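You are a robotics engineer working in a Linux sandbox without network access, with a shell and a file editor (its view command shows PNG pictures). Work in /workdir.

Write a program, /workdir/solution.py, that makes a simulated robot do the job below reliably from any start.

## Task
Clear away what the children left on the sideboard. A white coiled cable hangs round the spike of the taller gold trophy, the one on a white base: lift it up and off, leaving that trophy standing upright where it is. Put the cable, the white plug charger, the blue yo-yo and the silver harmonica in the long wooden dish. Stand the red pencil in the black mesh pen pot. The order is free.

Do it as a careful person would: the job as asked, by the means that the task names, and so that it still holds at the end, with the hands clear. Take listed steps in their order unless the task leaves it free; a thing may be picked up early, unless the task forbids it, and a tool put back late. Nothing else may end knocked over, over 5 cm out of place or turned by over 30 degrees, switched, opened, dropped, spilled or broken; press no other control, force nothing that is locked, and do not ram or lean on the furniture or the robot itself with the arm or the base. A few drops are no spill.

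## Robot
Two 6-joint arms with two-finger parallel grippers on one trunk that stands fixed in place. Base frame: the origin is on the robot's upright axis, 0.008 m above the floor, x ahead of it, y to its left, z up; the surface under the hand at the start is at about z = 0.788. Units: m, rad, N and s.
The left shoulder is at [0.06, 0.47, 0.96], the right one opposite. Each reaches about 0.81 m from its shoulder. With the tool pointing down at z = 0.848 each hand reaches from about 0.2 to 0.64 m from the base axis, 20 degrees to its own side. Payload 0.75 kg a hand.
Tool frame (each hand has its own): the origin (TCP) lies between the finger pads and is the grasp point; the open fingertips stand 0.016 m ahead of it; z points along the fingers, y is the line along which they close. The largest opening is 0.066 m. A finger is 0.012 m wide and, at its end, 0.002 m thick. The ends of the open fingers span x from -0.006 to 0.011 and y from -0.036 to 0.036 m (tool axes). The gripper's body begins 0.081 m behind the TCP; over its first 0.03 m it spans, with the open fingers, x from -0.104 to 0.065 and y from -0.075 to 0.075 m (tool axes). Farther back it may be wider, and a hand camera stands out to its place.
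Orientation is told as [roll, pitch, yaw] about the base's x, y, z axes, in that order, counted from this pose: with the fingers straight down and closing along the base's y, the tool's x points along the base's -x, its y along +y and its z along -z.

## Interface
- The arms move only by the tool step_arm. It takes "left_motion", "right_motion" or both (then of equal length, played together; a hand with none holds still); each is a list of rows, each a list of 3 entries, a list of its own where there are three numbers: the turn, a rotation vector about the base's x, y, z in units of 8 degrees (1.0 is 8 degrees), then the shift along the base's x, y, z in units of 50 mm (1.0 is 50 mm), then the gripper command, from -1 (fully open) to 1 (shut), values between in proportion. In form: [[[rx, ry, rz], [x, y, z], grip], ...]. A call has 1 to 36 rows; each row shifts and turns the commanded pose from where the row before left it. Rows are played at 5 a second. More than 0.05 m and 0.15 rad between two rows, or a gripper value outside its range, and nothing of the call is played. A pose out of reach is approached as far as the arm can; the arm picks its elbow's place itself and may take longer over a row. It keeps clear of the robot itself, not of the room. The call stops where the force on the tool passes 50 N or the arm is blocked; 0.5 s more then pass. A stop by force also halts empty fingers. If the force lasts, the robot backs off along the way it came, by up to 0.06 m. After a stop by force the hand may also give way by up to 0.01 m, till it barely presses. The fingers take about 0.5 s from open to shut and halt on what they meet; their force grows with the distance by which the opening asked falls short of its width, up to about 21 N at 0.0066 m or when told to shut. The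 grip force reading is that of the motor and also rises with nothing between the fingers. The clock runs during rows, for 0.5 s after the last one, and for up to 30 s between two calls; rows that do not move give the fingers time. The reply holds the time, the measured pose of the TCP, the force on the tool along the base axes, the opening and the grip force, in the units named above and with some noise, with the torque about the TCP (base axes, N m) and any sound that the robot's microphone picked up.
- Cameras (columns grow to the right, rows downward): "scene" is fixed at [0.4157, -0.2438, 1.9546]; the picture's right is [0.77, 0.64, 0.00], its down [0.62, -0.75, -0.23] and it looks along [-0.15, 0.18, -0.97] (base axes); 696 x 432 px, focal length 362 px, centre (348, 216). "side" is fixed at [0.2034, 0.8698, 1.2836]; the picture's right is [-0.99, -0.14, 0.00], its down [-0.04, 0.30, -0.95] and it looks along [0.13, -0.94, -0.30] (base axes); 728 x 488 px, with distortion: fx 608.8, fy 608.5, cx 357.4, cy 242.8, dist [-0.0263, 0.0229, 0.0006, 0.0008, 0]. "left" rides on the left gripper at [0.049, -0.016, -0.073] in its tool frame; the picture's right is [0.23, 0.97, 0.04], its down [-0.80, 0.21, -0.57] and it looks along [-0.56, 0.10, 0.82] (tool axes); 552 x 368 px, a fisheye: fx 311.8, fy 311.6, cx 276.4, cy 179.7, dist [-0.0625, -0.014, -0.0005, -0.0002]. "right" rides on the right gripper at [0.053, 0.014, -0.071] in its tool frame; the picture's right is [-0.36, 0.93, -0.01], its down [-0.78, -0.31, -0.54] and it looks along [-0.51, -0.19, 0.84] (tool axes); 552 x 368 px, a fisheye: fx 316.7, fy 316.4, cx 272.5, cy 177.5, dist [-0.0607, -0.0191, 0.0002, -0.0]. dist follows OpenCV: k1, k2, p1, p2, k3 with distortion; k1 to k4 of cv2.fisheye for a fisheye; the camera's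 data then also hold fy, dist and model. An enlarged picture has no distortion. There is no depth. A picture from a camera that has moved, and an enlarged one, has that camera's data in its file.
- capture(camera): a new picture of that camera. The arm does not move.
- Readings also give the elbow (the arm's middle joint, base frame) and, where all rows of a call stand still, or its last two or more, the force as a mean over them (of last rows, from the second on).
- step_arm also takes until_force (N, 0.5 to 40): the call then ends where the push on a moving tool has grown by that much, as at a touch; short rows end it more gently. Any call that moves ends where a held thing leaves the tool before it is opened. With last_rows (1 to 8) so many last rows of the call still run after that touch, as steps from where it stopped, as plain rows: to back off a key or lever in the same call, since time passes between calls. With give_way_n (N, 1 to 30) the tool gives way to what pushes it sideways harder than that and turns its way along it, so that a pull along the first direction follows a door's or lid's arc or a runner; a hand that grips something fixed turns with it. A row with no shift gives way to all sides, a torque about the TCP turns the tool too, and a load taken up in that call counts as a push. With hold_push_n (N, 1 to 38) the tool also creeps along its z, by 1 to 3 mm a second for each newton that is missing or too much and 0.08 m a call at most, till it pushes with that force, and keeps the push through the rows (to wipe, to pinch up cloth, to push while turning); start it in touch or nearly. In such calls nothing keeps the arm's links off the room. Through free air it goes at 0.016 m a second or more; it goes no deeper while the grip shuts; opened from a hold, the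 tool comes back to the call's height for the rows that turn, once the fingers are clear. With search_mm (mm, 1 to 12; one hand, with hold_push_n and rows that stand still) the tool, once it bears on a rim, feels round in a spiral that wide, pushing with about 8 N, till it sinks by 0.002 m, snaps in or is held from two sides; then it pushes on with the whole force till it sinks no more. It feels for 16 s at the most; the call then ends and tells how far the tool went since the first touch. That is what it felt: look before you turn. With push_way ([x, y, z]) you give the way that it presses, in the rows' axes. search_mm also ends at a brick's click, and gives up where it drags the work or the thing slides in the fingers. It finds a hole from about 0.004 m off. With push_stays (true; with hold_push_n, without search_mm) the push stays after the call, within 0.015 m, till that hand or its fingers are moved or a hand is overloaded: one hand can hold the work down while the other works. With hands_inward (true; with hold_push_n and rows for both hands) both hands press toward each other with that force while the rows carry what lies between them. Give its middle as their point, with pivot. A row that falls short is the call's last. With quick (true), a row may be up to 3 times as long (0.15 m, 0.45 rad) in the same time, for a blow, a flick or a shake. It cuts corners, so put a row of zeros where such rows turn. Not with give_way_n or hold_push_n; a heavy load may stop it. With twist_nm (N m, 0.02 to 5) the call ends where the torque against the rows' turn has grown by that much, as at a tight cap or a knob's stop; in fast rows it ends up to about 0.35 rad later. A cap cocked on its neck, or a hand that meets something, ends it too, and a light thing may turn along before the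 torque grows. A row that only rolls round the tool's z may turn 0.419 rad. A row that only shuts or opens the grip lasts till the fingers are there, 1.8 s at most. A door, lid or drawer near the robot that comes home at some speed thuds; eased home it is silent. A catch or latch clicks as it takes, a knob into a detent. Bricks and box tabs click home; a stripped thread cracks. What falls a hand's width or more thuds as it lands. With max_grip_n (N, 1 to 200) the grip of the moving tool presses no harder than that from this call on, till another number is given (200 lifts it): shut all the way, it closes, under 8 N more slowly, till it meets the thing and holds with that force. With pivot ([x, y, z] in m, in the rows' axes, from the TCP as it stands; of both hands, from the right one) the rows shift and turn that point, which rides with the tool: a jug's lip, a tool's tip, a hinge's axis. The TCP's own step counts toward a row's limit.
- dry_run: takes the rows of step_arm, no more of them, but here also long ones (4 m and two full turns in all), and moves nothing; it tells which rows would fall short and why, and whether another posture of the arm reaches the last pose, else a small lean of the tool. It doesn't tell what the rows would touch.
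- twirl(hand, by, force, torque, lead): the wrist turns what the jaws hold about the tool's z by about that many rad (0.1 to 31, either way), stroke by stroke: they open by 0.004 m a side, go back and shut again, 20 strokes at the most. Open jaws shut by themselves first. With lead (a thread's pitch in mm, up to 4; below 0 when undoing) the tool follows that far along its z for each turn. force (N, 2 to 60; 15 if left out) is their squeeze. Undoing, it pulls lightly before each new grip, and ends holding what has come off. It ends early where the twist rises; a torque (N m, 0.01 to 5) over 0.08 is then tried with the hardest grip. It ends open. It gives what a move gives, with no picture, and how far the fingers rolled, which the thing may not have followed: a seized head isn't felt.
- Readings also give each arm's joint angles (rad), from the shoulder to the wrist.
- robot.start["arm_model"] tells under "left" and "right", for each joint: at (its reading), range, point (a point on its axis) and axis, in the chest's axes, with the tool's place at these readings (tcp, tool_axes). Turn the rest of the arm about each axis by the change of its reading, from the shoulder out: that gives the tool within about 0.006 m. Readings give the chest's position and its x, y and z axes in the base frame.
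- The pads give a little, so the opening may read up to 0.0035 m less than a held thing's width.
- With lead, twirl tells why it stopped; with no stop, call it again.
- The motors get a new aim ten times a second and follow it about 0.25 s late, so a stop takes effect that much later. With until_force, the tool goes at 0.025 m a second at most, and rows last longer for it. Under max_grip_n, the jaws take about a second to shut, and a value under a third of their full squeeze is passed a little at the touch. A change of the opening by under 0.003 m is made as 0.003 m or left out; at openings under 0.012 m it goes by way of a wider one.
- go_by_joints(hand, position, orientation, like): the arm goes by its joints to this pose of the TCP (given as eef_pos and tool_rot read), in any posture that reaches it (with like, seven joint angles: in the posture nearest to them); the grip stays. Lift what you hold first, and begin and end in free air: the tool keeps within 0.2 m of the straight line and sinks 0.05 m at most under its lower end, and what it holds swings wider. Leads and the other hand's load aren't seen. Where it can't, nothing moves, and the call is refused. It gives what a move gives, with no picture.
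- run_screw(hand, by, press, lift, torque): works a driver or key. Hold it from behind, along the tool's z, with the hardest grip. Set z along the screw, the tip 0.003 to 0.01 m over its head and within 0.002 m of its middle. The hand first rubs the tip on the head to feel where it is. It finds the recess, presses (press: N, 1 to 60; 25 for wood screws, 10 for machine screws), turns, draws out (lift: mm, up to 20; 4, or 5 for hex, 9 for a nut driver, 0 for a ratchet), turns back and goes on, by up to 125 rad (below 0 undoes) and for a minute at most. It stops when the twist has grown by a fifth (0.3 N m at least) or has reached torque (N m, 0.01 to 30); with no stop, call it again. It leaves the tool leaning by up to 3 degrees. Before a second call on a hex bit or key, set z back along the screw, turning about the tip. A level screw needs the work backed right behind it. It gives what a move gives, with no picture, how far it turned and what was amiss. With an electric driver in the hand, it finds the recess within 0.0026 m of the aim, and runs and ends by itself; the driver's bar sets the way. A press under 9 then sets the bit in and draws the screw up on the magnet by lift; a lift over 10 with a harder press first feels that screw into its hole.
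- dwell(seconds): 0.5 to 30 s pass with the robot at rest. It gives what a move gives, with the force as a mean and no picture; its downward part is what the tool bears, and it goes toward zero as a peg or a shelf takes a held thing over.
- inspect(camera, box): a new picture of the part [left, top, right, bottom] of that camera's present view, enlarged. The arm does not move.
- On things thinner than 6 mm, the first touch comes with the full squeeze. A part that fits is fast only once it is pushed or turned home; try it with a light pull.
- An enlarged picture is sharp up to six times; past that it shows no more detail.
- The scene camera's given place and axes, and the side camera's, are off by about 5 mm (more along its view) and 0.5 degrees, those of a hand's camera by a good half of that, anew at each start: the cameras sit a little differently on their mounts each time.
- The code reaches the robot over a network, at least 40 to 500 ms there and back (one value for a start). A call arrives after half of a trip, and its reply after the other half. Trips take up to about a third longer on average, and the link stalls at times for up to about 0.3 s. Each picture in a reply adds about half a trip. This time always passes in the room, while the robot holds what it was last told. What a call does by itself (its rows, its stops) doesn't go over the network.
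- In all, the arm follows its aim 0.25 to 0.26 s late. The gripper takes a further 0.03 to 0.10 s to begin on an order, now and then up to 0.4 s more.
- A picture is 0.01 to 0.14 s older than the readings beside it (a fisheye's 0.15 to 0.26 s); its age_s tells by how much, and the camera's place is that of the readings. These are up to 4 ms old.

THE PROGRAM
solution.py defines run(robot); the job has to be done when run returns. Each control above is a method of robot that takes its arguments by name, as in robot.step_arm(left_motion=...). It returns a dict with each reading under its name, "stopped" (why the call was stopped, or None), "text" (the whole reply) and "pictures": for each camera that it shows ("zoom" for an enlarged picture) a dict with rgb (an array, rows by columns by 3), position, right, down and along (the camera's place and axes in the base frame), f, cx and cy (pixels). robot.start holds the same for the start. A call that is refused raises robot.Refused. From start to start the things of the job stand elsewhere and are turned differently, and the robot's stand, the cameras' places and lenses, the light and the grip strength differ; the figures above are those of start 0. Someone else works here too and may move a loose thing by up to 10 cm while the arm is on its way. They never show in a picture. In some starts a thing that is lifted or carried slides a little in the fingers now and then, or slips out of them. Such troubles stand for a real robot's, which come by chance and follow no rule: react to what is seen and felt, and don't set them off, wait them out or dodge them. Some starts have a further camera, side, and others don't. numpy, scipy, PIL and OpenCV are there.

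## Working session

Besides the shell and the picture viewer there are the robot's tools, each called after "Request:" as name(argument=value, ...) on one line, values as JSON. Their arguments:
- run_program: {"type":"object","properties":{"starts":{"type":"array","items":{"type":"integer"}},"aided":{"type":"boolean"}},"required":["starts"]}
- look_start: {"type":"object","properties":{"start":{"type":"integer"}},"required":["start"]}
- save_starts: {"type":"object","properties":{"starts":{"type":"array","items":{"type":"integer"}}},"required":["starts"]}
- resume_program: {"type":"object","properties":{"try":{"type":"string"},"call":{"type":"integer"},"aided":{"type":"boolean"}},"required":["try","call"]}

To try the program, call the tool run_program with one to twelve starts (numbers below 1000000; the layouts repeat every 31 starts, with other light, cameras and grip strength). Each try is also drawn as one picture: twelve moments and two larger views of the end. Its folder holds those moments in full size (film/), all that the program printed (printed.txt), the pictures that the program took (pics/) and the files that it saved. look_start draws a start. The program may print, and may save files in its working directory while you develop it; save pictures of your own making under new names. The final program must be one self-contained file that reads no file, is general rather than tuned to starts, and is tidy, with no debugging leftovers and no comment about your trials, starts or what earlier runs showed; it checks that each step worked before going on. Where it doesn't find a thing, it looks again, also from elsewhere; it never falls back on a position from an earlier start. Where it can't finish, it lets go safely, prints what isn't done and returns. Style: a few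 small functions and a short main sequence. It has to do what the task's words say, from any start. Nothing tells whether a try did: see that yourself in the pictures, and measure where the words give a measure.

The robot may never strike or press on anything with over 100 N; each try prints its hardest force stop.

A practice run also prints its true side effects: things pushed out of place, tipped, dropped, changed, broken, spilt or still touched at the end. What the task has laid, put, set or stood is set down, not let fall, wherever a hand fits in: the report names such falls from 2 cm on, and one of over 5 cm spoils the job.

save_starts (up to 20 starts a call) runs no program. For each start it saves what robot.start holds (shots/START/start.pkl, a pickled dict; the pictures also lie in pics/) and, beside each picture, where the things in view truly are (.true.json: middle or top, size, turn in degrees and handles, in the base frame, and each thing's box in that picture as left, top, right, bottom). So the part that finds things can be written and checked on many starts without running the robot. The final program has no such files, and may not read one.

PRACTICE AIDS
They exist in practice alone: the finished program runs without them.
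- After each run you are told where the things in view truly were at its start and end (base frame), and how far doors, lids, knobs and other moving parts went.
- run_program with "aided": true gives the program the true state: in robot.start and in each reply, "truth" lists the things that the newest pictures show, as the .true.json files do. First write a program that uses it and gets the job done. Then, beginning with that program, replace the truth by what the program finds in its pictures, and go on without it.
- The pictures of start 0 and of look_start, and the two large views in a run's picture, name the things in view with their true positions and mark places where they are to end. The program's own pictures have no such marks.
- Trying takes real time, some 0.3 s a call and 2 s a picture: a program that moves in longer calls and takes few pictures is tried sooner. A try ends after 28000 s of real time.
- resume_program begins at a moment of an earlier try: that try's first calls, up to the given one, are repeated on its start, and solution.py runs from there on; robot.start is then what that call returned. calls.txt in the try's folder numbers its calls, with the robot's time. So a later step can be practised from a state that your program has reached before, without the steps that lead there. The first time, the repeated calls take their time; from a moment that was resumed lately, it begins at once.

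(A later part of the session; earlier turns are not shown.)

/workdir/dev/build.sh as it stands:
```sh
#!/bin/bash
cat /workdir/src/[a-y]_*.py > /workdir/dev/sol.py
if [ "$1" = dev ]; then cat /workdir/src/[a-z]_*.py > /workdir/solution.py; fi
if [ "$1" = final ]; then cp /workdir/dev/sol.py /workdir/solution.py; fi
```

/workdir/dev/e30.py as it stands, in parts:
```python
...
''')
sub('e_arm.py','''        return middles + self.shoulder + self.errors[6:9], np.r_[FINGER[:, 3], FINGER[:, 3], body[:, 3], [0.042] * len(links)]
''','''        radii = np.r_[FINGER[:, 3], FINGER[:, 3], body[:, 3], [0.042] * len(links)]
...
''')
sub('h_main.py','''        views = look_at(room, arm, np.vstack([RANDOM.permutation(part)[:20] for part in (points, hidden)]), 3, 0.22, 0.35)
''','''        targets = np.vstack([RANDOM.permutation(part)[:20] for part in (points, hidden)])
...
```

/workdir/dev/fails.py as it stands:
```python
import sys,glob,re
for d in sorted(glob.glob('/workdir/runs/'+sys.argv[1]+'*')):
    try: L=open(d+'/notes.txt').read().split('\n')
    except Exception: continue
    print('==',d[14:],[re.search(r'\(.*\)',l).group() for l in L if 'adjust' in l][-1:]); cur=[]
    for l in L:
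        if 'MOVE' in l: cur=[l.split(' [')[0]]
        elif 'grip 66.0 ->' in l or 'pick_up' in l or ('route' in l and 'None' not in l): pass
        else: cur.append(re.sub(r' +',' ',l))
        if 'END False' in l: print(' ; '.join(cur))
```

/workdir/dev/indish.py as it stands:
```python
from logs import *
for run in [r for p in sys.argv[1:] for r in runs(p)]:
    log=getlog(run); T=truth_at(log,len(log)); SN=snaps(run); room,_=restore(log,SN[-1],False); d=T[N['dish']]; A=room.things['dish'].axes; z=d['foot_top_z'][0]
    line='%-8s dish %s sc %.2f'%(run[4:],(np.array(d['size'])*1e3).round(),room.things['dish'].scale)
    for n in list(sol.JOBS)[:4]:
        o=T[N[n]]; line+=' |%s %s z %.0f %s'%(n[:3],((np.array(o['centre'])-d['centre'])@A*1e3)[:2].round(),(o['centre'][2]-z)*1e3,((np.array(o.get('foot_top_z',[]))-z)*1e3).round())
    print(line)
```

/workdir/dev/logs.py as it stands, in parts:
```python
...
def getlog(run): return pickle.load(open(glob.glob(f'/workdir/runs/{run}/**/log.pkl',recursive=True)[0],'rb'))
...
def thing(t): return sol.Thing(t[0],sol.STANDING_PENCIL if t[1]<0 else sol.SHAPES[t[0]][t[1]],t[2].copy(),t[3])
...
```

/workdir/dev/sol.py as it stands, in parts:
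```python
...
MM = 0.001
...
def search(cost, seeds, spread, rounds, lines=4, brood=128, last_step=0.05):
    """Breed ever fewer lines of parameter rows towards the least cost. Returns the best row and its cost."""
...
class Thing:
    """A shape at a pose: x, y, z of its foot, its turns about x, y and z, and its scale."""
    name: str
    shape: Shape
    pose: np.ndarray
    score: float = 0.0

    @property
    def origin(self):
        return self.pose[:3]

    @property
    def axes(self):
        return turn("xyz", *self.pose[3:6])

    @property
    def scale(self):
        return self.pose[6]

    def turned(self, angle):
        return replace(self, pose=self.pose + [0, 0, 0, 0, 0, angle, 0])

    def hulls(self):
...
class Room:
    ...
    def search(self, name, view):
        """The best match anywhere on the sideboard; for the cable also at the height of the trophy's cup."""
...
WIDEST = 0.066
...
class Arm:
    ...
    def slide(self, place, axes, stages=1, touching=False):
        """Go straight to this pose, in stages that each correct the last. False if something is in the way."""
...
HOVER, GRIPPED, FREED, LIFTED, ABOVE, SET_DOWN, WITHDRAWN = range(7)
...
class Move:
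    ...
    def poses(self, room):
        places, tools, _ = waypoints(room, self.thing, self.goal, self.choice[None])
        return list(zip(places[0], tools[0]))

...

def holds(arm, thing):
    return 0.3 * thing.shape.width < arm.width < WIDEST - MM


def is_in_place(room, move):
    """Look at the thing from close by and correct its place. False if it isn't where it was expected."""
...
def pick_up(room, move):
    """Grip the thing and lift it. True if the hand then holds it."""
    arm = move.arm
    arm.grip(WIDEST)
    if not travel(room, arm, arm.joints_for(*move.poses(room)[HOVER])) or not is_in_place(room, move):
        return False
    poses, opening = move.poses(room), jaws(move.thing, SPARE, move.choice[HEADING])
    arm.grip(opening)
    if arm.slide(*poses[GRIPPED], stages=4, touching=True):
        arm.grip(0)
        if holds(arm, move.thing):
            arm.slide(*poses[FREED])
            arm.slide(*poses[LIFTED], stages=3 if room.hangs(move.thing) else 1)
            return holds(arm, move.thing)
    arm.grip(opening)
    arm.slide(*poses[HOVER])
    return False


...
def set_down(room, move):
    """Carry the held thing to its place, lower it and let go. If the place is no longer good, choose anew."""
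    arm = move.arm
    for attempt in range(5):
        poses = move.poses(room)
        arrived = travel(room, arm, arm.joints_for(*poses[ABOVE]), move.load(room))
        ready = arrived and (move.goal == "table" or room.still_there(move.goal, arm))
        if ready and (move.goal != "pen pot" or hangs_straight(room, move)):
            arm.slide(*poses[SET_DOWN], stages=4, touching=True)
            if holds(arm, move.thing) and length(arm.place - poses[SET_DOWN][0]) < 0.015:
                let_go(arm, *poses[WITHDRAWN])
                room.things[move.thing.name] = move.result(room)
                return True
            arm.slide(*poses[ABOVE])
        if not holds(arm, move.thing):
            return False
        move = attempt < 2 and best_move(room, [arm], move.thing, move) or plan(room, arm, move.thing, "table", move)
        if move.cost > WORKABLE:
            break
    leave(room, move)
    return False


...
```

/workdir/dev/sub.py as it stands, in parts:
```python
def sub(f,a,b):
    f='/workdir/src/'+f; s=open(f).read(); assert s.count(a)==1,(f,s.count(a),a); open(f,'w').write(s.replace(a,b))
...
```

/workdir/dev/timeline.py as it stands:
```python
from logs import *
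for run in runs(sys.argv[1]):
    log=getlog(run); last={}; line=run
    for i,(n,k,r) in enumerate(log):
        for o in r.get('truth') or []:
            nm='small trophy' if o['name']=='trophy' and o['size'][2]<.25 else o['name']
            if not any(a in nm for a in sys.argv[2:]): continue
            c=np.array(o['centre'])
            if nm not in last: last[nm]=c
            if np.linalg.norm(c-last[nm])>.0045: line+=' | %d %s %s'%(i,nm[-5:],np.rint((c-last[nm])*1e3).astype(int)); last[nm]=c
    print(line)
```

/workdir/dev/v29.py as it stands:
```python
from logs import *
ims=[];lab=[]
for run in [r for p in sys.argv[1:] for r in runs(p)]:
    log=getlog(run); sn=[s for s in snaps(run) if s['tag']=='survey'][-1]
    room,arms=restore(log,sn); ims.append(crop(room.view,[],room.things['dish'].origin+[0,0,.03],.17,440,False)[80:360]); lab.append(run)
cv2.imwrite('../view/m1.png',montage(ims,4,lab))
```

Request:
run_program(starts=[125,126,129,134,135,138,139,140,143,144,148,151], aided=true)

```text
start 125: the program ran to its end; ended at 527 s after 269 calls; force stops 0; side effects: none; picture: runs/014_start125/film.png
truly, at the start (base frame, m): coiled cable middle [0.398, 0.427, 0.989], turned -155.0 degrees; carved wooden dish middle [0.588, -0.131, 0.811], turned -115.0 degrees; plug charger middle [0.388, 0.242, 0.8], turned 102.0 degrees; yo-yo middle [0.463, 0.227, 0.804], turned -126.0 degrees; harmonica middle [0.289, -0.003, 0.797], turned -114.0 degrees; coloured pencil middle [0.443, 0.069, 0.791], turned -86.0 degrees; pen pot middle [0.344, -0.24, 0.836], turned 29.0 degrees; trophy middle [0.434, 0.444, 0.945], turned -154.0 degrees; television middle [0.484, -0.782, 1.04], turned -86.0 degrees
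truly, at the end (base frame, m): coiled cable middle [0.581, -0.14, 0.803], turned 69.0 degrees; carved wooden dish middle [0.585, -0.127, 0.811], turned -114.0 degrees; plug charger middle [0.544, -0.207, 0.813], turned 158.0 degrees; yo-yo middle [0.608, -0.051, 0.813], turned 162.0 degrees; harmonica middle [0.576, -0.158, 0.827], turned 73.0 degrees; coloured pencil middle [0.346, -0.249, 0.866], turned 171.0 degrees; pen pot middle [0.344, -0.24, 0.836], turned 29.0 degrees; trophy middle [0.434, 0.444, 0.945], turned -155.0 degrees
truly, parts that move: disc player power button slides from 0 (shut) to 3 (open) mm: -0 at the start, -0 to -0 on the way, -0 at the end; disc player play button slides from 0 (shut) to 3 (open) mm: -0 at the start, -0 to -0 on the way, -0 at the end; disc player eject button slides from 0 (shut) to 3 (open) mm: -0 at the start, -0 to -0 on the way, -0 at the end; sliding window catch slides from 0 (shut) to 20 (open) mm: 20 at the start, 20 to 20 on the way, 20 at the end; sideboard second sliding door slides from 0 (shut) to 580 (open) mm: 0 at the start, 0 to 0 on the way, 0 at the end
l:cab>tab r:cab>dis l:yo->dis l:cha>tab r:cha>dis r:har>dis r:pen>pen

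start 126: the program ran to its end; ended at 506 s after 259 calls; force stops 0; side effects: none; picture: runs/014_start126/film.png
truly, at the start (base frame, m): coiled cable middle [0.487, 0.231, 1.004], turned 143.0 degrees; carved wooden dish middle [0.527, -0.199, 0.809], turned -91.0 degrees; plug charger middle [0.38, -0.008, 0.798], turned -102.0 degrees; yo-yo middle [0.295, 0.016, 0.805], turned -114.0 degrees; harmonica middle [0.376, -0.154, 0.796], turned -32.0 degrees; coloured pencil middle [0.414, -0.074, 0.789], turned -92.0 degrees; pen pot middle [0.359, -0.282, 0.835], turned -3.0 degrees; trophy middle [0.505, 0.219, 0.948], turned 144.0 degrees; disc player power button middle [0.386, 0.486, 0.816], slid to -0.0 (shut 0.0, open 0.003); disc player play button middle [0.387, 0.521, 0.816], slid to -0.0 (shut 0.0, open 0.003); disc player eject button middle [0.391, 0.608, 0.816], slid to -0.0 (shut 0.0, open 0.003); disc player middle [0.504, 0.631, 0.814], turned -92.0 degrees
truly, at the end (base frame, m): coiled cable middle [0.53, -0.215, 0.801], turned 77.0 degrees; carved wooden dish middle [0.527, -0.201, 0.809], turned -90.0 degrees; plug charger middle [0.526, -0.275, 0.819], turned 115.0 degrees; yo-yo middle [0.526, -0.128, 0.814], turned 139.0 degrees; harmonica middle [0.524, -0.208, 0.818], turned -54.0 degrees; coloured pencil middle [0.363, -0.274, 0.865], turned 17.0 degrees; pen pot middle [0.359, -0.282, 0.835], turned -3.0 degrees; trophy middle [0.508, 0.216, 0.948], turned 143.0 degrees
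truly, parts that move: disc player power button slides from 0 (shut) to 3 (open) mm: -0 at the start, -0 to -0 on the way, -0 at the end; disc player play button slides from 0 (shut) to 3 (open) mm: -0 at the start, -0 to -0 on the way, -0 at the end; disc player eject button slides from 0 (shut) to 3 (open) mm: -0 at the start, -0 to -0 on the way, -0 at the end; sliding window catch slides from 0 (shut) to 20 (open) mm: 20 at the start, 20 to 20 on the way, 20 at the end
l:cab>tab r:cab>dis r:yo->dis r:cha>dis r:har>dis r:pen>pen

start 129: the program ran to its end; ended at 532 s after 270 calls; force stops 0; side effects: none; picture: runs/014_start129/film.png
truly, at the start (base frame, m): coiled cable middle [0.465, 0.387, 1.01], turned 2.0 degrees; carved wooden dish middle [0.64, -0.181, 0.815], turned -104.0 degrees; plug charger middle [0.378, 0.136, 0.803], turned 20.0 degrees; yo-yo middle [0.359, 0.065, 0.81], turned -95.0 degrees; harmonica middle [0.41, -0.04, 0.802], turned 51.0 degrees; coloured pencil middle [0.496, 0.079, 0.794], turned -91.0 degrees; pen pot middle [0.418, -0.183, 0.84], turned -8.0 degrees; trophy middle [0.44, 0.392, 0.954], turned -3.0 degrees; television middle [0.471, -0.773, 1.043], turned -91.0 degrees; disc player power button middle [0.45, 0.637, 0.821], slid to -0.0 (shut 0.0, open 0.003); disc player play button middle [0.451, 0.672, 0.821], slid to -0.0 (shut 0.0, open 0.003)
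truly, at the end (base frame, m): coiled cable middle [0.634, -0.188, 0.807], turned -119.0 degrees; carved wooden dish middle [0.638, -0.184, 0.815], turned -103.0 degrees; plug charger middle [0.624, -0.266, 0.812], turned -13.0 degrees; yo-yo middle [0.658, -0.108, 0.819], turned -129.0 degrees; harmonica middle [0.639, -0.171, 0.825], turned 31.0 degrees; coloured pencil middle [0.424, -0.207, 0.867], turned 11.0 degrees; pen pot middle [0.418, -0.183, 0.84], turned -8.0 degrees; trophy middle [0.438, 0.393, 0.954], turned -4.0 degrees
truly, parts that move: disc player power button slides from 0 (shut) to 3 (open) mm: -0 at the start, -0 to -0 on the way, -0 at the end; disc player play button slides from 0 (shut) to 3 (open) mm: -0 at the start, -0 to -0 on the way, -0 at the end; disc player eject button slides from 0 (shut) to 3 (open) mm: -0 at the start, -0 to -0 on the way, -0 at the end; sideboard second sliding door slides from 0 (shut) to 580 (open) mm: 0 at the start, 0 to 0 on the way, 0 at the end
l:cab>tab r:cab>dis r:yo->dis FAIL r:yo->dis r:cha>dis r:har>dis l:pen>pen

start 134: the program ran to its end; ended at 472 s after 253 calls; force stops 0; side effects: none; picture: runs/014_start134/film.png
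truly, at the start (base frame, m): coiled cable middle [0.538, 0.204, 1.029], turned -143.0 degrees; carved wooden dish middle [0.578, -0.087, 0.824], turned -101.0 degrees; plug charger middle [0.325, 0.106, 0.813], turned -158.0 degrees; yo-yo middle [0.381, 0.268, 0.817], turned -116.0 degrees; harmonica middle [0.317, -0.085, 0.81], turned -116.0 degrees; coloured pencil middle [0.442, 0.0, 0.803], turned -87.0 degrees; pen pot middle [0.463, -0.34, 0.849], turned -95.0 degrees; trophy middle [0.55, 0.213, 0.971], turned -143.0 degrees; disc player eject button middle [0.349, 0.675, 0.83], slid to -0.0 (shut 0.0, open 0.003); disc player play button middle [0.354, 0.589, 0.83], slid to -0.0 (shut 0.0, open 0.003); disc player power button middle [0.356, 0.554, 0.83], slid to -0.0 (shut 0.0, open 0.003); disc tray middle [0.417, 0.778, 0.824], slid to 0.0 (shut 0.0, open 0.148); disc player middle [0.459, 0.71, 0.828], turned -87.0 degrees
truly, at the end (base frame, m): coiled cable middle [0.574, -0.095, 0.816], turned 87.0 degrees; carved wooden dish middle [0.577, -0.084, 0.824], turned -102.0 degrees; plug charger middle [0.566, -0.161, 0.832], turned 81.0 degrees; yo-yo middle [0.59, -0.006, 0.826], turned -170.0 degrees; harmonica middle [0.598, -0.074, 0.83], turned 62.0 degrees; coloured pencil middle [0.462, -0.335, 0.879], turned 64.0 degrees; pen pot middle [0.463, -0.34, 0.849], turned -95.0 degrees; trophy middle [0.55, 0.213, 0.971], turned -143.0 degrees
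truly, parts that move: disc player eject button slides from 0 (shut) to 3 (open) mm: -0 at the start, -0 to -0 on the way, -0 at the end; disc player play button slides from 0 (shut) to 3 (open) mm: -0 at the start, -0 to -0 on the way, -0 at the end; disc player power button slides from 0 (shut) to 3 (open) mm: -0 at the start, -0 to -0 on the way, -0 at the end; disc tray slides from 0 (shut) to 148 (open) mm: 0 at the start, 0 to 0 on the way, 0 at the end; sliding window catch slides from 0 (shut) to 20 (open) mm: 20 at the start, 20 to 20 on the way, 20 at the end; sideboard second sliding door slides from 0 (shut) to 580 (open) mm: 0 at the start, 0 to 0 on the way, 0 at the end
l:cab>tab r:cab>dis l:yo->dis r:cha>dis r:har>dis FAIL r:har>dis r:pen>pen

start 135: the program ran to its end; ended at 622 s after 300 calls; force stops 0; side effects: none; picture: runs/014_start135/film.png
truly, at the start (base frame, m): coiled cable middle [0.525, 0.315, 0.996], turned 78.0 degrees; carved wooden dish middle [0.625, -0.106, 0.82], turned -105.0 degrees; plug charger middle [0.448, 0.22, 0.805], turned 116.0 degrees; yo-yo middle [0.339, 0.172, 0.811], turned -12.0 degrees; harmonica middle [0.471, -0.055, 0.805], turned -9.0 degrees; coloured pencil middle [0.474, 0.098, 0.798], turned -93.0 degrees; pen pot middle [0.328, -0.211, 0.843], turned 13.0 degrees; trophy middle [0.518, 0.277, 0.954], turned 79.0 degrees; television middle [0.419, -0.752, 1.047], turned -93.0 degrees; disc player power button middle [0.448, 0.658, 0.824], slid to -0.0 (shut 0.0, open 0.003); disc player play button middle [0.449, 0.693, 0.824], slid to -0.0 (shut 0.0, open 0.003)
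truly, at the end (base frame, m): coiled cable middle [0.626, -0.113, 0.811], turned 88.0 degrees; carved wooden dish middle [0.623, -0.103, 0.82], turned -102.0 degrees; plug charger middle [0.599, -0.195, 0.819], turned -112.0 degrees; yo-yo middle [0.633, -0.02, 0.821], turned -29.0 degrees; harmonica middle [0.627, -0.134, 0.833], turned 52.0 degrees; coloured pencil middle [0.324, -0.221, 0.862], turned -48.0 degrees; pen pot middle [0.328, -0.211, 0.843], turned 13.0 degrees; trophy middle [0.517, 0.277, 0.954], turned 80.0 degrees
truly, parts that move: disc player power button slides from 0 (shut) to 3 (open) mm: -0 at the start, -0 to -0 on the way, -0 at the end; disc player play button slides from 0 (shut) to 3 (open) mm: -0 at the start, -0 to -0 on the way, -0 at the end; sliding window catch slides from 0 (shut) to 20 (open) mm: 20 at the start, 20 to 20 on the way, 20 at the end; sideboard second sliding door slides from 0 (shut) to 580 (open) mm: 0 at the start, 0 to 0 on the way, 0 at the end
l:cab>tab r:cab>dis r:yo->dis l:cha>tab r:cha>dis FAIL r:cha>dis r:har>dis l:pen>pen

start 138: the program ran to its end; ended at 522 s after 264 calls; force stops 0; side effects: none; picture: runs/014_start138/film.png
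truly, at the start (base frame, m): coiled cable middle [0.595, 0.381, 1.004], turned 149.0 degrees; carved wooden dish middle [0.661, -0.223, 0.829], turned 96.0 degrees; plug charger middle [0.533, 0.058, 0.816], turned 80.0 degrees; yo-yo middle [0.425, 0.217, 0.82], turned 0.0 degrees; harmonica middle [0.531, -0.234, 0.814], turned 98.0 degrees; coloured pencil middle [0.514, -0.037, 0.807], turned -95.0 degrees; pen pot middle [0.441, -0.4, 0.853], turned 18.0 degrees; trophy middle [0.631, 0.36, 0.962], turned 152.0 degrees; disc player power button middle [0.506, 0.524, 0.834], slid to -0.0 (shut 0.0, open 0.003); disc player play button middle [0.509, 0.559, 0.834], slid to -0.0 (shut 0.0, open 0.003); disc player eject button middle [0.516, 0.645, 0.834], slid to -0.0 (shut 0.0, open 0.003)
truly, at the end (base frame, m): coiled cable middle [0.664, -0.24, 0.821], turned 85.0 degrees; carved wooden dish middle [0.659, -0.229, 0.829], turned 96.0 degrees; plug charger middle [0.673, -0.319, 0.825], turned 5.0 degrees; yo-yo middle [0.649, -0.142, 0.83], turned -29.0 degrees; harmonica middle [0.663, -0.262, 0.839], turned 32.0 degrees; coloured pencil middle [0.452, -0.403, 0.872], turned 58.0 degrees; pen pot middle [0.441, -0.4, 0.853], turned 18.0 degrees; trophy middle [0.631, 0.36, 0.962], turned 152.0 degrees
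truly, parts that move: disc player power button slides from 0 (shut) to 3 (open) mm: -0 at the start, -0 to -0 on the way, -0 at the end; disc player play button slides from 0 (shut) to 3 (open) mm: -0 at the start, -0 to -0 on the way, -0 at the end; disc player eject button slides from 0 (shut) to 3 (open) mm: -0 at the start, -0 to -0 on the way, -0 at the end; disc tray slides from 0 (shut) to 148 (open) mm: 0 at the start, 0 to 0 on the way, 0 at the end; sliding window catch slides from 0 (shut) to 20 (open) mm: 20 at the start, 20 to 20 on the way, 20 at the end
l:cab>tab r:cab>dis l:yo->tab r:yo->dis r:cha>dis r:har>dis r:pen>pen

start 139: the program ran to its end; ended at 611 s after 294 calls; force stops 0; side effects: none; picture: runs/014_start139/film.png
truly, at the start (base frame, m): coiled cable middle [0.569, 0.38, 1.015], turned 105.0 degrees; carved wooden dish middle [0.63, -0.127, 0.825], turned 91.0 degrees; plug charger middle [0.452, 0.148, 0.815], turned 176.0 degrees; yo-yo middle [0.37, 0.25, 0.82], turned -137.0 degrees; harmonica middle [0.438, -0.245, 0.814], turned 9.0 degrees; coloured pencil middle [0.454, -0.006, 0.806], turned -86.0 degrees; pen pot middle [0.444, -0.358, 0.852], turned -30.0 degrees; trophy middle [0.571, 0.356, 0.961], turned 104.0 degrees; disc player power button middle [0.365, 0.547, 0.833], slid to -0.0 (shut 0.0, open 0.003); disc player play button middle [0.363, 0.582, 0.833], slid to -0.0 (shut 0.0, open 0.003); disc player eject button middle [0.357, 0.669, 0.833], slid to -0.0 (shut 0.0, open 0.003); disc player middle [0.467, 0.704, 0.831], turned -86.0 degrees
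truly, at the end (base frame, m): coiled cable middle [0.63, -0.163, 0.818], turned 109.0 degrees; carved wooden dish middle [0.627, -0.133, 0.825], turned 91.0 degrees; plug charger middle [0.624, -0.217, 0.836], turned -143.0 degrees; yo-yo middle [0.627, -0.063, 0.829], turned 123.0 degrees; harmonica middle [0.636, -0.163, 0.843], turned 136.0 degrees; coloured pencil middle [0.46, -0.378, 0.879], turned 45.0 degrees; pen pot middle [0.444, -0.358, 0.852], turned -30.0 degrees; trophy middle [0.571, 0.357, 0.961], turned 104.0 degrees
truly, parts that move: disc player power button slides from 0 (shut) to 3 (open) mm: -0 at the start, -0 to -0 on the way, -0 at the end; disc player play button slides from 0 (shut) to 3 (open) mm: -0 at the start, -0 to -0 on the way, -0 at the end; disc player eject button slides from 0 (shut) to 3 (open) mm: -0 at the start, -0 to -0 on the way, -0 at the end; disc tray slides from 0 (shut) to 148 (open) mm: 0 at the start, 0 to 0 on the way, 0 at the end; sliding window catch slides from 0 (shut) to 20 (open) mm: 20 at the start, 20 to 20 on the way, 20 at the end; louvred window shutter slides from 0 (shut) to 560 (open) mm: 0 at the start, 0 to 0 on the way, 0 at the end
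l:cab>tab r:cab>dis l:yo->tab r:yo->dis l:cha>tab r:cha>dis r:har>dis r:pen>pen

start 140: the program ran to its end; ended at 639 s after 280 calls; force stops 0; side effects: none; picture: runs/014_start140/film.png
truly, at the start (base frame, m): coiled cable middle [0.44, 0.202, 1.014], turned -77.0 degrees; carved wooden dish middle [0.597, -0.226, 0.823], turned -74.0 degrees; plug charger middle [0.372, 0.035, 0.814], turned 169.0 degrees; yo-yo middle [0.353, 0.137, 0.82], turned 113.0 degrees; harmonica middle [0.334, -0.064, 0.811], turned 114.0 degrees; coloured pencil middle [0.477, -0.012, 0.804], turned -85.0 degrees; pen pot middle [0.402, -0.214, 0.85], turned -49.0 degrees; trophy middle [0.435, 0.241, 0.964], turned -80.0 degrees; disc player power button middle [0.379, 0.54, 0.831], slid to -0.0 (shut 0.0, open 0.003); disc player play button middle [0.377, 0.575, 0.831], slid to -0.0 (shut 0.0, open 0.003); disc player eject button middle [0.37, 0.662, 0.831], slid to -0.0 (shut 0.0, open 0.003); disc player middle [0.479, 0.699, 0.829], turned -85.0 degrees
truly, at the end (base frame, m): coiled cable middle [0.599, -0.236, 0.816], turned -100.0 degrees; carved wooden dish middle [0.598, -0.228, 0.823], turned -73.0 degrees; plug charger middle [0.622, -0.289, 0.822], turned 158.0 degrees; yo-yo middle [0.577, -0.16, 0.828], turned 155.0 degrees; harmonica middle [0.595, -0.216, 0.833], turned 157.0 degrees; coloured pencil middle [0.413, -0.216, 0.869], turned -132.0 degrees; pen pot middle [0.402, -0.214, 0.85], turned -49.0 degrees; trophy middle [0.437, 0.243, 0.964], turned -84.0 degrees
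truly, parts that move: disc player power button slides from 0 (shut) to 3 (open) mm: -0 at the start, -0 to -0 on the way, -0 at the end; disc player play button slides from 0 (shut) to 3 (open) mm: -0 at the start, -0 to -0 on the way, -0 at the end; disc player eject button slides from 0 (shut) to 3 (open) mm: -0 at the start, -0 to -0 on the way, -0 at the end; sliding window catch slides from 0 (shut) to 20 (open) mm: 20 at the start, 20 to 20 on the way, 20 at the end; sideboard second sliding door slides from 0 (shut) to 580 (open) mm: 0 at the start, 0 to 0 on the way, 0 at the end
l:cab>tab r:cab>dis r:yo->dis r:cha>dis FAIL r:cha>dis r:har>dis r:pen>pen

start 143: the program ran to its end; ended at 510 s after 243 calls; force stops 0; side effects: none; picture: runs/014_start143/film.png
truly, at the start (base frame, m): coiled cable middle [0.392, 0.275, 1.018], turned -138.0 degrees; carved wooden dish middle [0.587, -0.016, 0.826], turned -69.0 degrees; plug charger middle [0.433, 0.127, 0.816], turned -110.0 degrees; yo-yo middle [0.34, 0.177, 0.823], turned -115.0 degrees; harmonica middle [0.379, -0.035, 0.814], turned -169.0 degrees; coloured pencil middle [0.449, 0.071, 0.807], turned -85.0 degrees; pen pot middle [0.394, -0.248, 0.853], turned -39.0 degrees; trophy middle [0.409, 0.29, 0.963], turned -139.0 degrees; disc player power button middle [0.352, 0.623, 0.834], slid to -0.0 (shut 0.0, open 0.003); disc player play button middle [0.349, 0.658, 0.834], slid to -0.0 (shut 0.0, open 0.003); television middle [0.502, -0.779, 1.056], turned -85.0 degrees; framed certificate middle [0.606, 0.291, 0.929], turned -76.0 degrees; disc player eject button middle [0.342, 0.745, 0.834], slid to -0.0 (shut 0.0, open 0.003); trophy middle [0.647, 0.386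, 0.899], turned -85.0 degrees
truly, at the end (base frame, m): coiled cable middle [0.595, -0.017, 0.819], turned -73.0 degrees; carved wooden dish middle [0.587, -0.016, 0.826], turned -70.0 degrees; plug charger middle [0.611, -0.091, 0.827], turned -167.0 degrees; yo-yo middle [0.564, 0.054, 0.831], turned 169.0 degrees; harmonica middle [0.585, -0.003, 0.835], turned -115.0 degrees; coloured pencil middle [0.397, -0.249, 0.883], turned 169.0 degrees; pen pot middle [0.394, -0.248, 0.853], turned -39.0 degrees; trophy middle [0.409, 0.291, 0.963], turned -138.0 degrees
truly, parts that move: disc player power button slides from 0 (shut) to 3 (open) mm: -0 at the start, -0 to -0 on the way, -0 at the end; disc player play button slides from 0 (shut) to 3 (open) mm: -0 at the start, -0 to -0 on the way, -0 at the end; disc player eject button slides from 0 (shut) to 3 (open) mm: -0 at the start, -0 to -0 on the way, -0 at the end; sliding window catch slides from 0 (shut) to 20 (open) mm: 20 at the start, 20 to 20 on the way, 20 at the end
l:cab>tab r:cab>dis l:yo->dis r:cha>dis r:har>dis r:pen>pen

start 144: the program ran to its end; ended at 566 s after 279 calls; force stops 0; side effects: none; picture: runs/014_start144/film.png
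truly, at the start (base frame, m): coiled cable middle [0.49, 0.377, 1.01], turned 80.0 degrees; carved wooden dish middle [0.7, -0.181, 0.814], turned -71.0 degrees; plug charger middle [0.549, 0.139, 0.804], turned -147.0 degrees; yo-yo middle [0.429, 0.09, 0.811], turned 26.0 degrees; harmonica middle [0.516, -0.151, 0.803], turned 138.0 degrees; coloured pencil middle [0.544, 0.03, 0.795], turned -92.0 degrees; pen pot middle [0.488, -0.339, 0.841], turned -68.0 degrees; trophy middle [0.488, 0.355, 0.955], turned 81.0 degrees; disc player power button middle [0.511, 0.59, 0.822], slid to -0.0 (shut 0.0, open 0.003); disc player play button middle [0.512, 0.625, 0.822], slid to -0.0 (shut 0.0, open 0.003); television middle [0.499, -0.821, 1.044], turned -92.0 degrees
truly, at the end (base frame, m): coiled cable middle [0.702, -0.157, 0.807], turned 92.0 degrees; carved wooden dish middle [0.701, -0.187, 0.814], turned -73.0 degrees; plug charger middle [0.717, -0.259, 0.813], turned -170.0 degrees; yo-yo middle [0.671, -0.12, 0.824], turned 16.0 degrees; harmonica middle [0.7, -0.178, 0.824], turned -130.0 degrees; coloured pencil middle [0.49, -0.337, 0.871], turned 57.0 degrees; pen pot middle [0.488, -0.339, 0.841], turned -68.0 degrees; trophy middle [0.486, 0.353, 0.955], turned 81.0 degrees
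truly, parts that move: disc player power button slides from 0 (shut) to 3 (open) mm: -0 at the start, -0 to -0 on the way, -0 at the end; disc player play button slides from 0 (shut) to 3 (open) mm: -0 at the start, -0 to -0 on the way, -0 at the end; sideboard second sliding door slides from 0 (shut) to 580 (open) mm: 0 at the start, 0 to 0 on the way, 0 at the end; disc player eject button slides from 0 (shut) to 3 (open) mm: -0 at the start, -0 to -0 on the way, -0 at the end
l:cab>tab r:cab>dis r:yo->dis FAIL r:yo->dis l:cha>tab r:cha>dis r:har>dis r:pen>pen

start 148: the program ran to its end; ended at 560 s after 287 calls; force stops 0; side effects: none; picture: runs/014_start148/film.png
truly, at the start (base frame, m): coiled cable middle [0.419, 0.338, 1.004], turned -113.0 degrees; carved wooden dish middle [0.644, -0.186, 0.812], turned -107.0 degrees; plug charger middle [0.516, 0.199, 0.8], turned -63.0 degrees; yo-yo middle [0.369, 0.067, 0.807], turned -59.0 degrees; harmonica middle [0.421, -0.079, 0.799], turned -27.0 degrees; coloured pencil middle [0.462, 0.0, 0.791], turned -85.0 degrees; pen pot middle [0.384, -0.219, 0.837], turned 132.0 degrees; trophy middle [0.438, 0.364, 0.95], turned -113.0 degrees; disc player power button middle [0.359, 0.551, 0.818], slid to -0.0 (shut 0.0, open 0.003); disc player play button middle [0.355, 0.586, 0.818], slid to -0.0 (shut 0.0, open 0.003); disc player eject button middle [0.347, 0.672, 0.818], slid to -0.0 (shut 0.0, open 0.003); disc player middle [0.456, 0.711, 0.816], turned -85.0 degrees
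truly, at the end (base frame, m): coiled cable middle [0.644, -0.2, 0.804], turned 78.0 degrees; carved wooden dish middle [0.644, -0.184, 0.812], turned -106.0 degrees; plug charger middle [0.619, -0.271, 0.813], turned -33.0 degrees; yo-yo middle [0.658, -0.105, 0.816], turned -84.0 degrees; harmonica middle [0.647, -0.207, 0.826], turned 37.0 degrees; coloured pencil middle [0.382, -0.229, 0.855], turned -13.0 degrees; pen pot middle [0.384, -0.219, 0.837], turned 132.0 degrees; trophy middle [0.438, 0.364, 0.95], turned -113.0 degrees
truly, parts that move: disc player power button slides from 0 (shut) to 3 (open) mm: -0 at the start, -0 to -0 on the way, -0 at the end; disc player play button slides from 0 (shut) to 3 (open) mm: -0 at the start, -0 to -0 on the way, -0 at the end; disc player eject button slides from 0 (shut) to 3 (open) mm: -0 at the start, -0 to -0 on the way, -0 at the end; sliding window catch slides from 0 (shut) to 20 (open) mm: 20 at the start, 20 to 20 on the way, 20 at the end; sideboard second sliding door slides from 0 (shut) to 580 (open) mm: 0 at the start, 0 to 0 on the way, 0 at the end
l:cab>tab r:cab>dis r:yo->dis l:cha>tab r:cha>dis r:har>dis r:pen>pen

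start 151: the program ran to its end; ended at 481 s after 243 calls; force stops 0; side effects: none; picture: runs/014_start151/film.png
truly, at the start (base frame, m): coiled cable middle [0.499, 0.366, 1.011], turned 110.0 degrees; carved wooden dish middle [0.528, -0.207, 0.821], turned -80.0 degrees; plug charger middle [0.308, 0.024, 0.81], turned 64.0 degrees; yo-yo middle [0.334, 0.266, 0.815], turned -143.0 degrees; harmonica middle [0.311, -0.07, 0.808], turned -132.0 degrees; coloured pencil middle [0.418, -0.009, 0.801], turned -91.0 degrees; pen pot middle [0.33, -0.313, 0.847], turned 41.0 degrees; trophy middle [0.505, 0.345, 0.956], turned 109.0 degrees; disc player power button middle [0.378, 0.55, 0.828], slid to -0.0 (shut 0.0, open 0.003); disc player play button middle [0.379, 0.585, 0.828], slid to -0.0 (shut 0.0, open 0.003); disc player eject button middle [0.381, 0.672, 0.828], slid to -0.0 (shut 0.0, open 0.003); disc player middle [0.494, 0.697, 0.826], turned -91.0 degrees
truly, at the end (base frame, m): coiled cable middle [0.533, -0.211, 0.813], turned 103.0 degrees; carved wooden dish middle [0.528, -0.205, 0.821], turned -80.0 degrees; plug charger middle [0.549, -0.281, 0.821], turned 22.0 degrees; yo-yo middle [0.516, -0.133, 0.824], turned -111.0 degrees; harmonica middle [0.535, -0.222, 0.83], turned -39.0 degrees; coloured pencil middle [0.337, -0.289, 0.874], turned 162.0 degrees; pen pot middle [0.33, -0.312, 0.847], turned 41.0 degrees; trophy middle [0.504, 0.338, 0.956], turned 109.0 degrees
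truly, parts that move: disc player power button slides from 0 (shut) to 3 (open) mm: -0 at the start, -0 to -0 on the way, -0 at the end; disc player play button slides from 0 (shut) to 3 (open) mm: -0 at the start, -0 to -0 on the way, -0 at the end; disc player eject button slides from 0 (shut) to 3 (open) mm: -0 at the start, -0 to -0 on the way, -0 at the end; sliding window catch slides from 0 (shut) to 20 (open) mm: 20 at the start, 20 to 20 on the way, 20 at the end
l:cab>tab r:cab>dis l:yo->dis r:cha>dis r:har>dis r:pen>pen
```

```bash
cd /workdir/dev; python3 fails.py 014; python3 indish.py 014; python3 v29.py 014
```

```text
== 014_start125 ['(62, np.float64(0.65))']
== 014_start126 ['(65, np.float64(0.86))']
== 014_start129 ['(72, np.float64(0.56))']
[135 292.9] MOVE right yo-yo dish 6.1 ; [139 307.2] MISSED yo-yo ; [139 307.2] END False hover fix [0. 0. 0.] 0.84
== 014_start134 ['(62, np.float64(0.8))']
[183 348.6] MOVE right harmonica dish 4.5 ; [187 364.6] MISSED harmonica ; [187 364.6] END False hover fix [0. 0. 0.] 0.94
== 014_start135 ['(65, np.float64(0.74))']
[191 402.9] MOVE right charger dish 3.7 ; [195 426.8] MISSED charger ; [195 426.8] END False hover fix [0. 0. 0.] 0.94
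== 014_start138 ['(64, np.float64(0.54))']
== 014_start139 ['(64, np.float64(0.59))']
== 014_start140 ['(62, np.float64(0.56))']
[164 385.6] MOVE right charger dish 3.5 ; [170 416.9] grip 51.3 -> 51.6 ; [174 422.7] slide True [ 0.3 -0. 0.1] [2.5 6.2 6.2] w 51.6 ; [175 424.4] grip 0.0 -> 34.8 ; [176 425.8] slide True [-0.4 -0.8 -2.4] [-1.6 -1.6 -8.7] w 34.8 ; [177 428.3] STOP stopped in row 6 (right hand): the held thing left the tool; the commanded pose is now the measured one [] ; [177 428.3] slide False [-0.4 1.5 0.5] [ 6.3 12.6 4.9] w 0.0 ; [177 428.3] END False hover fix [ 0.3 -0.6 0. ] 0.80
== 014_start143 ['(66, np.float64(0.62))']
== 014_start144 ['(63, np.float64(0.58))']
[126 283.9] MOVE right yo-yo dish 6.5 ; [127 291.6] route ('right', None) cpu 1.6 ; [130 299.0] MISSED yo-yo ; [130 299.0] END False hover fix [0. 0. 0.] 0.87
== 014_start148 ['(68, np.float64(0.62))']
== 014_start151 ['(64, np.float64(0.65))']
start125 dish [304. 138.  48.] sc 1.01 |cab [-14.  -2.] z 16 [ 9. 23.] |yo- [79. 10.] z 26 [ 9. 43.] |cha [-90.   5.] z 26 [ 9. 43.] |har [-32.  -4.] z 40 [21. 58.]
start126 dish [285. 129.  45.] sc 0.95 |cab [-14.  -3.] z 15 [ 8. 22.] |yo- [73.  2.] z 28 [ 8. 47.] |cha [-74.   0.] z 33 [16. 49.] |har [-7.  3.] z 32 [22. 42.]
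start129 dish [302. 137.  48.] sc 1.01 |cab [-5.  3.] z 16 [ 9. 23.] |yo- [79. -2.] z 28 [ 9. 47.] |cha [-83.  -6.] z 21 [ 9. 33.] |har [13.  2.] z 34 [23. 45.]
start134 dish [297. 135.  47.] sc 0.99 |cab [-11.   1.] z 16 [ 9. 23.] |yo- [79.  4.] z 26 [ 9. 43.] |cha [-78.  -6.] z 32 [ 8. 55.] |har [ 14. -18.] z 30 [ 9. 52.]
start135 dish [319. 145.  51.] sc 1.07 |cab [-9. -5.] z 17 [10. 25.] |yo- [83.  8.] z 27 [10. 44.] |cha [-95.   4.] z 25 [10. 41.] |har [-29. -11.] z 39 [23. 55.]
start138 dish [323. 147.  51.] sc 1.08 |cab [-12.  -4.] z 17 [ 9. 25.] |yo- [88. -0.] z 26 [ 9. 43.] |cha [-91.  -4.] z 21 [ 9. 33.] |har [-33.  -0.] z 35 [25. 45.]
start139 dish [281. 127.  45.] sc 0.95 |cab [-30.  -2.] z 15 [ 8. 21.] |yo- [70. -1.] z 26 [ 8. 43.] |cha [-84.   5.] z 33 [21. 45.] |har [-30.  -8.] z 40 [14. 67.]
start140 dish [281. 127.  45.] sc 0.94 |cab [-8.  1.] z 15 [ 8. 21.] |yo- [71. -0.] z 27 [ 8. 47.] |cha [-65.  -5.] z 21 [ 8. 34.] |har [12. -1.] z 32 [21. 42.]
start143 dish [279. 126.  44.] sc 0.93 |cab [-4. -7.] z 15 [ 8. 21.] |yo- [74. -3.] z 27 [ 8. 46.] |cha [-79.   3.] z 23 [ 7. 39.] |har [13. -3.] z 31 [21. 41.]
start144 dish [281. 127.  45.] sc 0.94 |cab [ 28. -10.] z 15 [ 8. 21.] |yo- [73.  9.] z 32 [ 5. 58.] |cha [-74.   6.] z 21 [ 8. 34.] |har [ 9. -2.] z 32 [21. 43.]
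start148 dish [309. 140.  49.] sc 1.03 |cab [-15.  -5.] z 16 [ 9. 23.] |yo- [80.  9.] z 28 [ 9. 47.] |cha [-91.  -1.] z 25 [ 9. 42.] |har [-21.  -9.] z 38 [19. 56.]
start151 dish [286. 130.  46.] sc 0.96 |cab [-7. -4.] z 15 [ 9. 22.] |yo- [73. -1.] z 26 [ 9. 43.] |cha [-79.  -7.] z 23 [ 6. 41.] |har [-18.  -4.] z 32 [22. 43.]
```

View /workdir/view/m1.png

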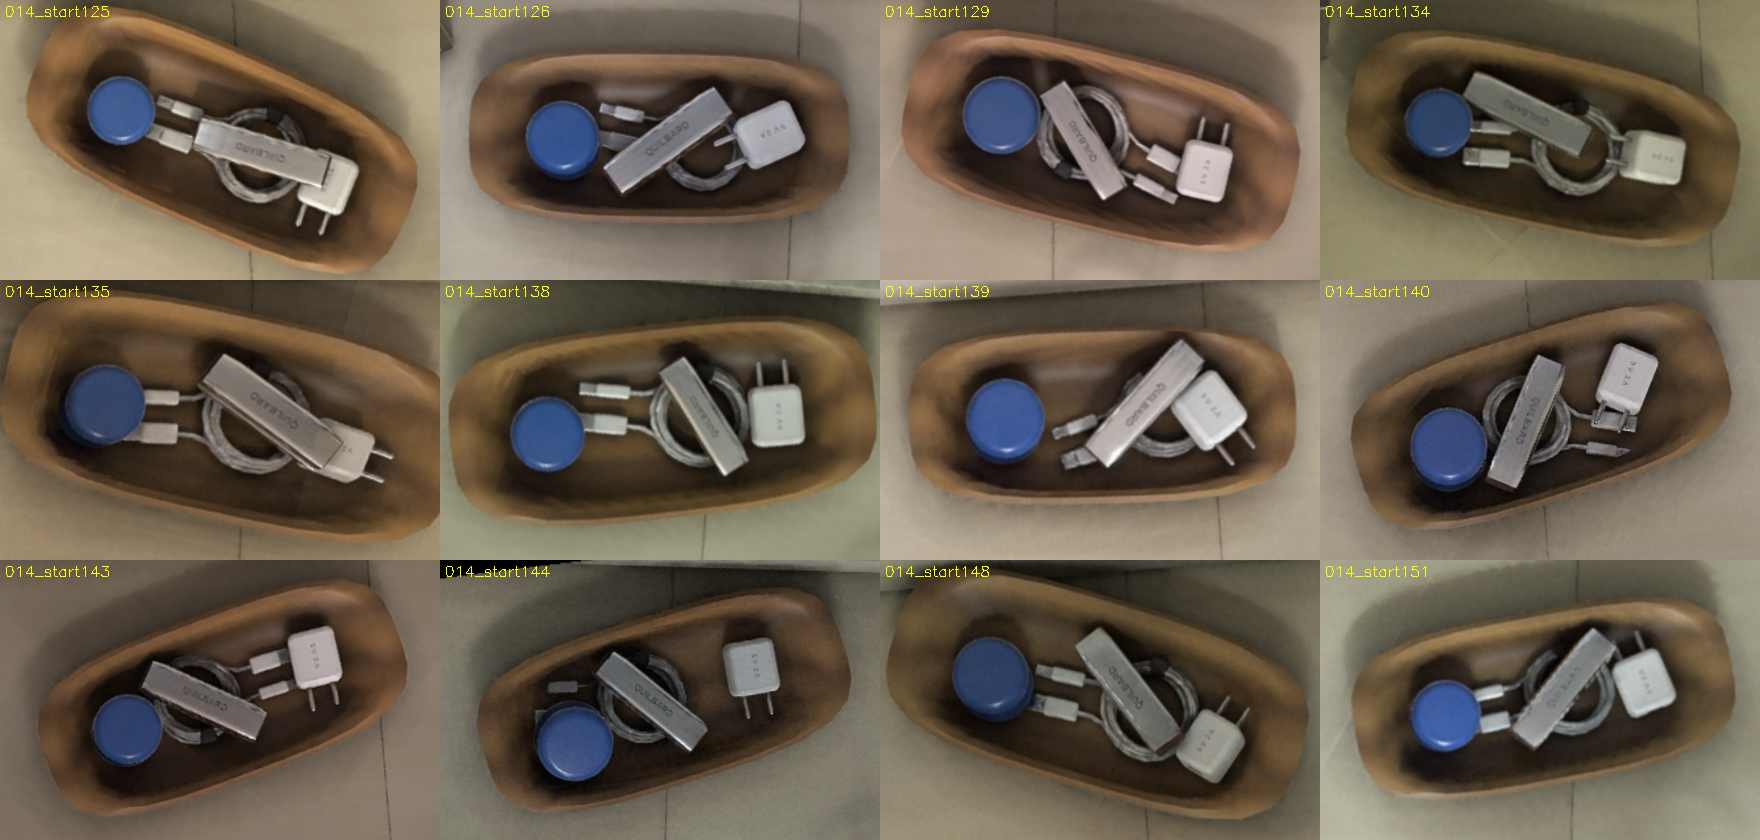

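```bash
cd /workdir/dev; cat t32.py | head -30; python3 t32.py 014 2>&1 | tail -20; python3 timeline.py 014 troph dish 2>&1 | tail -40
```

```text
from logs import *
for run in [r for p in sys.argv[1:] for r in runs(p)]:
    log=getlog(run); S=snaps(run); last={}; line=''
    busy=[(s['n'],([e['n'] for e in S[k:] if e['tag']=='end']+[9999])[0],s['move'][1][0]) for k,s in enumerate(S) if s['tag']=='move']
    shut=[i for i,(n,k,r) in enumerate(log) if n=='step_arm' and list(k.values())[0][0][2]==1]
    for i,(n,k,r) in enumerate(log):
        for o in r.get('truth') or []:
            nm='small trophy' if o['name']=='trophy' and o['size'][2]<.25 else o['name']; c=np.array(o['centre'])
            if nm in last and nm in N.values() and np.linalg.norm(c-last[nm][1])>.02:
                j=last[nm][0]
                if not any(N[t]==nm and any(a<=s<=b for s in shut) and j<=b+8 and i>=a for a,b,t in busy):
                    line+=' | %d-%d %s from %s by %s yaw %.0f during %s'%(j,i,nm,(last[nm][1][:2]*1e3).round(),((c-last[nm][1])*1e3).round(),o.get('yaw',0)-last[nm][2],[t for a,b,t in busy if a<=i<=b+8])
            last[nm]=(i,c,o.get('yaw',0))
    if line: print(run,line)
014_start129  | 136-137 yo-yo from [359.  65.] by [-14. -28.   0.] yaw -3 during ['yo-yo']
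014_start134  | 184-185 harmonica from [317. -85.] by [  2. -58.   0.] yaw 0 during ['charger', 'harmonica']
014_start135  | 193-194 plug charger from [ 338. -100.] by [-2. 88.  0.] yaw 12 during ['charger']
014_start144  | 127-128 yo-yo from [429.  90.] by [24. 26.  0.] yaw 0 during ['yo-yo'] | 128-129 yo-yo from [453. 116.] by [29. 30.  0.] yaw -1 during ['yo-yo']
014_start125 | 145  dish [0 6 0]
014_start126
014_start129
014_start134
014_start135 | 154  dish [-2  7  0]
014_start138 | 198  dish [-2 -6  0]
014_start139 | 172  dish [-2  5  0] | 226  dish [ -1 -11   0]
014_start140
014_start143
014_start144 | 210  dish [ 1 -6  0]
014_start148
014_start151 | 78 rophy [ 0 -6  0]
```

```bash
cd /workdir/dev; cat > t41.py <<'E'
import re,glob,collections,sys
W=collections.defaultdict(list)
for f in sorted(glob.glob('/workdir/runs/01[0-9]_*/notes.txt')):
    cur=None; shut=False; seq=[]
    for l in open(f):
        m=re.search(r'MOVE (\w+) (\S+)',l)
        if m: cur=m.group(2); shut=False; seq=[]
        m=re.search(r'grip ([\d.]+) -> (-?[\d.]+)',l)
        if m:
            shut=float(m.group(1))==0
            if shut: seq.append(float(m.group(2)))
        m=re.search(r' w (-?[\d.]+)',l)
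        if m and shut: seq.append(float(m.group(1)))
        if 'END' in l and 'hover' in l and seq: W[cur].append((min(seq),seq[0],'T' if 'END True' in l else 'F',f.split('/')[-2][:3]+f.split('/')[-2][9:]))
for k,v in W.items():
    v.sort(); print(k,len(v),v[:12],v[-1])
E
python3 t41.py
```

```text
cable 96 [(3.1, 3.4, 'T', '01249'), (3.6, 3.6, 'T', '01380'), (4.8, 4.8, 'T', '01390'), (4.8, 5.0, 'T', '01368'), (4.8, 5.0, 'T', '01380'), (4.9, 4.9, 'T', '01248'), (4.9, 4.9, 'T', '01335'), (4.9, 4.9, 'T', '01335'), (5.0, 5.0, 'T', '01021'), (5.0, 5.0, 'T', '01023'), (5.0, 5.0, 'T', '01023'), (5.0, 5.0, 'T', '01240')] (15.6, 16.0, 'T', '014134')
yo-yo 53 [(47.5, 49.3, 'T', '014143'), (48.7, 58.2, 'F', '01368'), (49.0, 49.3, 'T', '01232'), (49.0, 49.5, 'T', '01027'), (49.1, 49.1, 'T', '014125'), (49.3, 49.3, 'T', '01230'), (49.5, 49.5, 'T', '01352'), (49.5, 49.9, 'T', '014134'), (49.6, 49.6, 'T', '01019'), (49.6, 49.6, 'T', '01022'), (49.6, 49.6, 'T', '01222'), (49.6, 49.6, 'T', '014151')] (58.4, 58.4, 'T', '014144')
charger 72 [(0.0, 0.0, 'F', '01239'), (0.0, 0.0, 'F', '01265'), (0.0, 0.0, 'F', '01379'), (0.0, 32.8, 'F', '01393'), (0.0, 34.4, 'F', '01393'), (0.0, 34.8, 'F', '014140'), (21.6, 22.1, 'T', '01393'), (32.7, 32.7, 'T', '01025'), (33.0, 33.0, 'T', '01025'), (33.0, 33.3, 'T', '014135'), (33.3, 33.4, 'T', '01020'), (33.3, 33.9, 'T', '01368')] (48.4, 48.6, 'T', '01239')
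harmonica 48 [(25.3, 28.7, 'T', '01335'), (25.4, 25.6, 'T', '014143'), (25.5, 25.5, 'T', '01368'), (25.6, 25.6, 'T', '014144'), (25.7, 25.7, 'T', '01237'), (25.7, 25.9, 'T', '014129'), (25.8, 25.8, 'T', '01019'), (25.8, 25.9, 'T', '01338'), (26.0, 26.2, 'T', '014138'), (26.2, 26.6, 'T', '01020'), (26.4, 26.4, 'T', '01023'), (26.4, 26.4, 'T', '014140')] (29.3, 29.3, 'T', '01380')
pencil 50 [(5.7, 6.5, 'T', '01027'), (5.8, 6.4, 'T', '01023'), (5.8, 6.5, 'T', '014140'), (5.9, 6.5, 'T', '01022'), (5.9, 6.5, 'T', '01022'), (5.9, 6.7, 'T', '01016'), (5.9, 6.7, 'T', '01216'), (6.3, 6.5, 'T', '014143'), (6.4, 6.4, 'T', '01024'), (6.4, 6.4, 'T', '01029'), (6.4, 6.4, 'T', '01368'), (6.4, 6.4, 'T', '01380')] (6.7, 6.7, 'T', '01396')
```

```bash
cd /workdir/dev; cat > e31.py <<'E'
from sub import *
sub('e_arm.py','''    @property
    def place(self):
''','''    @property
    def holds(self):
        """Whether the shut fingers have anything between them."""
        return MM < self.width < WIDEST - MM

    @property
    def place(self):
''')
sub('h_main.py','''def holds(arm, thing):
    return 0.3 * thing.shape.width < arm.width < WIDEST - MM


''','')
sub('h_main.py','''        if holds(arm, move.thing):
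            arm.slide(*poses[FREED])''','''        if arm.holds and arm.width > 0.25 * move.thing.shape.width:
            arm.slide(*poses[FREED])''')
sub('h_main.py','return holds(arm, move.thing)','return arm.holds')
sub('h_main.py','if holds(arm, move.thing) and length','if arm.holds and length')
sub('h_main.py','if not holds(arm, move.thing):','if not arm.holds:')
E
cat sub.py; python3 e31.py; ./build.sh dev; grep -n "holds" sol.py; python3 - <<'E'
import sys; sys.path.insert(0,'/workdir/dev')
from logs import *
for run in ['014_start140','013_start93']:
    log=getlog(run)
    w=[r[s+'_gripper_width'] for n,k,r in log for s in('left','right') if s+'_gripper_width' in r]
    print(sorted(x for x in w if x<.003)[::-1][:10])
E
```

```text
def sub(f,a,b):
    f='/workdir/src/'+f; s=open(f).read(); assert s.count(a)==1,(f,s.count(a),a); open(f,'w').write(s.replace(a,b))
def between(f,a,z,b):
    f='/workdir/src/'+f; s=open(f).read(); i=s.index(a); j=s.index(z,i+1) if z else len(s); open(f,'w').write(s[:i]+b+s[j:])
692:    def holds(self):
1265:    """Grip the thing and lift it. True if the hand then holds it."""
1274:        if arm.holds and arm.width > 0.25 * move.thing.shape.width:
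1277:            return arm.holds
1323:            if arm.holds and length(arm.place - poses[SET_DOWN][0]) < 0.015:
1328:        if not arm.holds:
[0.0, 0.0, 0.0]
[0.0, 0.0, 0.0, 0.0]
```

```bash
cd /workdir; dev/build.sh dev; python3 -c "import ast;ast.parse(open('solution.py').read())"; grep -c "arm.holds" solution.py; grep -n "holds(arm" solution.py; ls runs | tail -3
```

```text
4
014_start144
014_start148
014_start151
```

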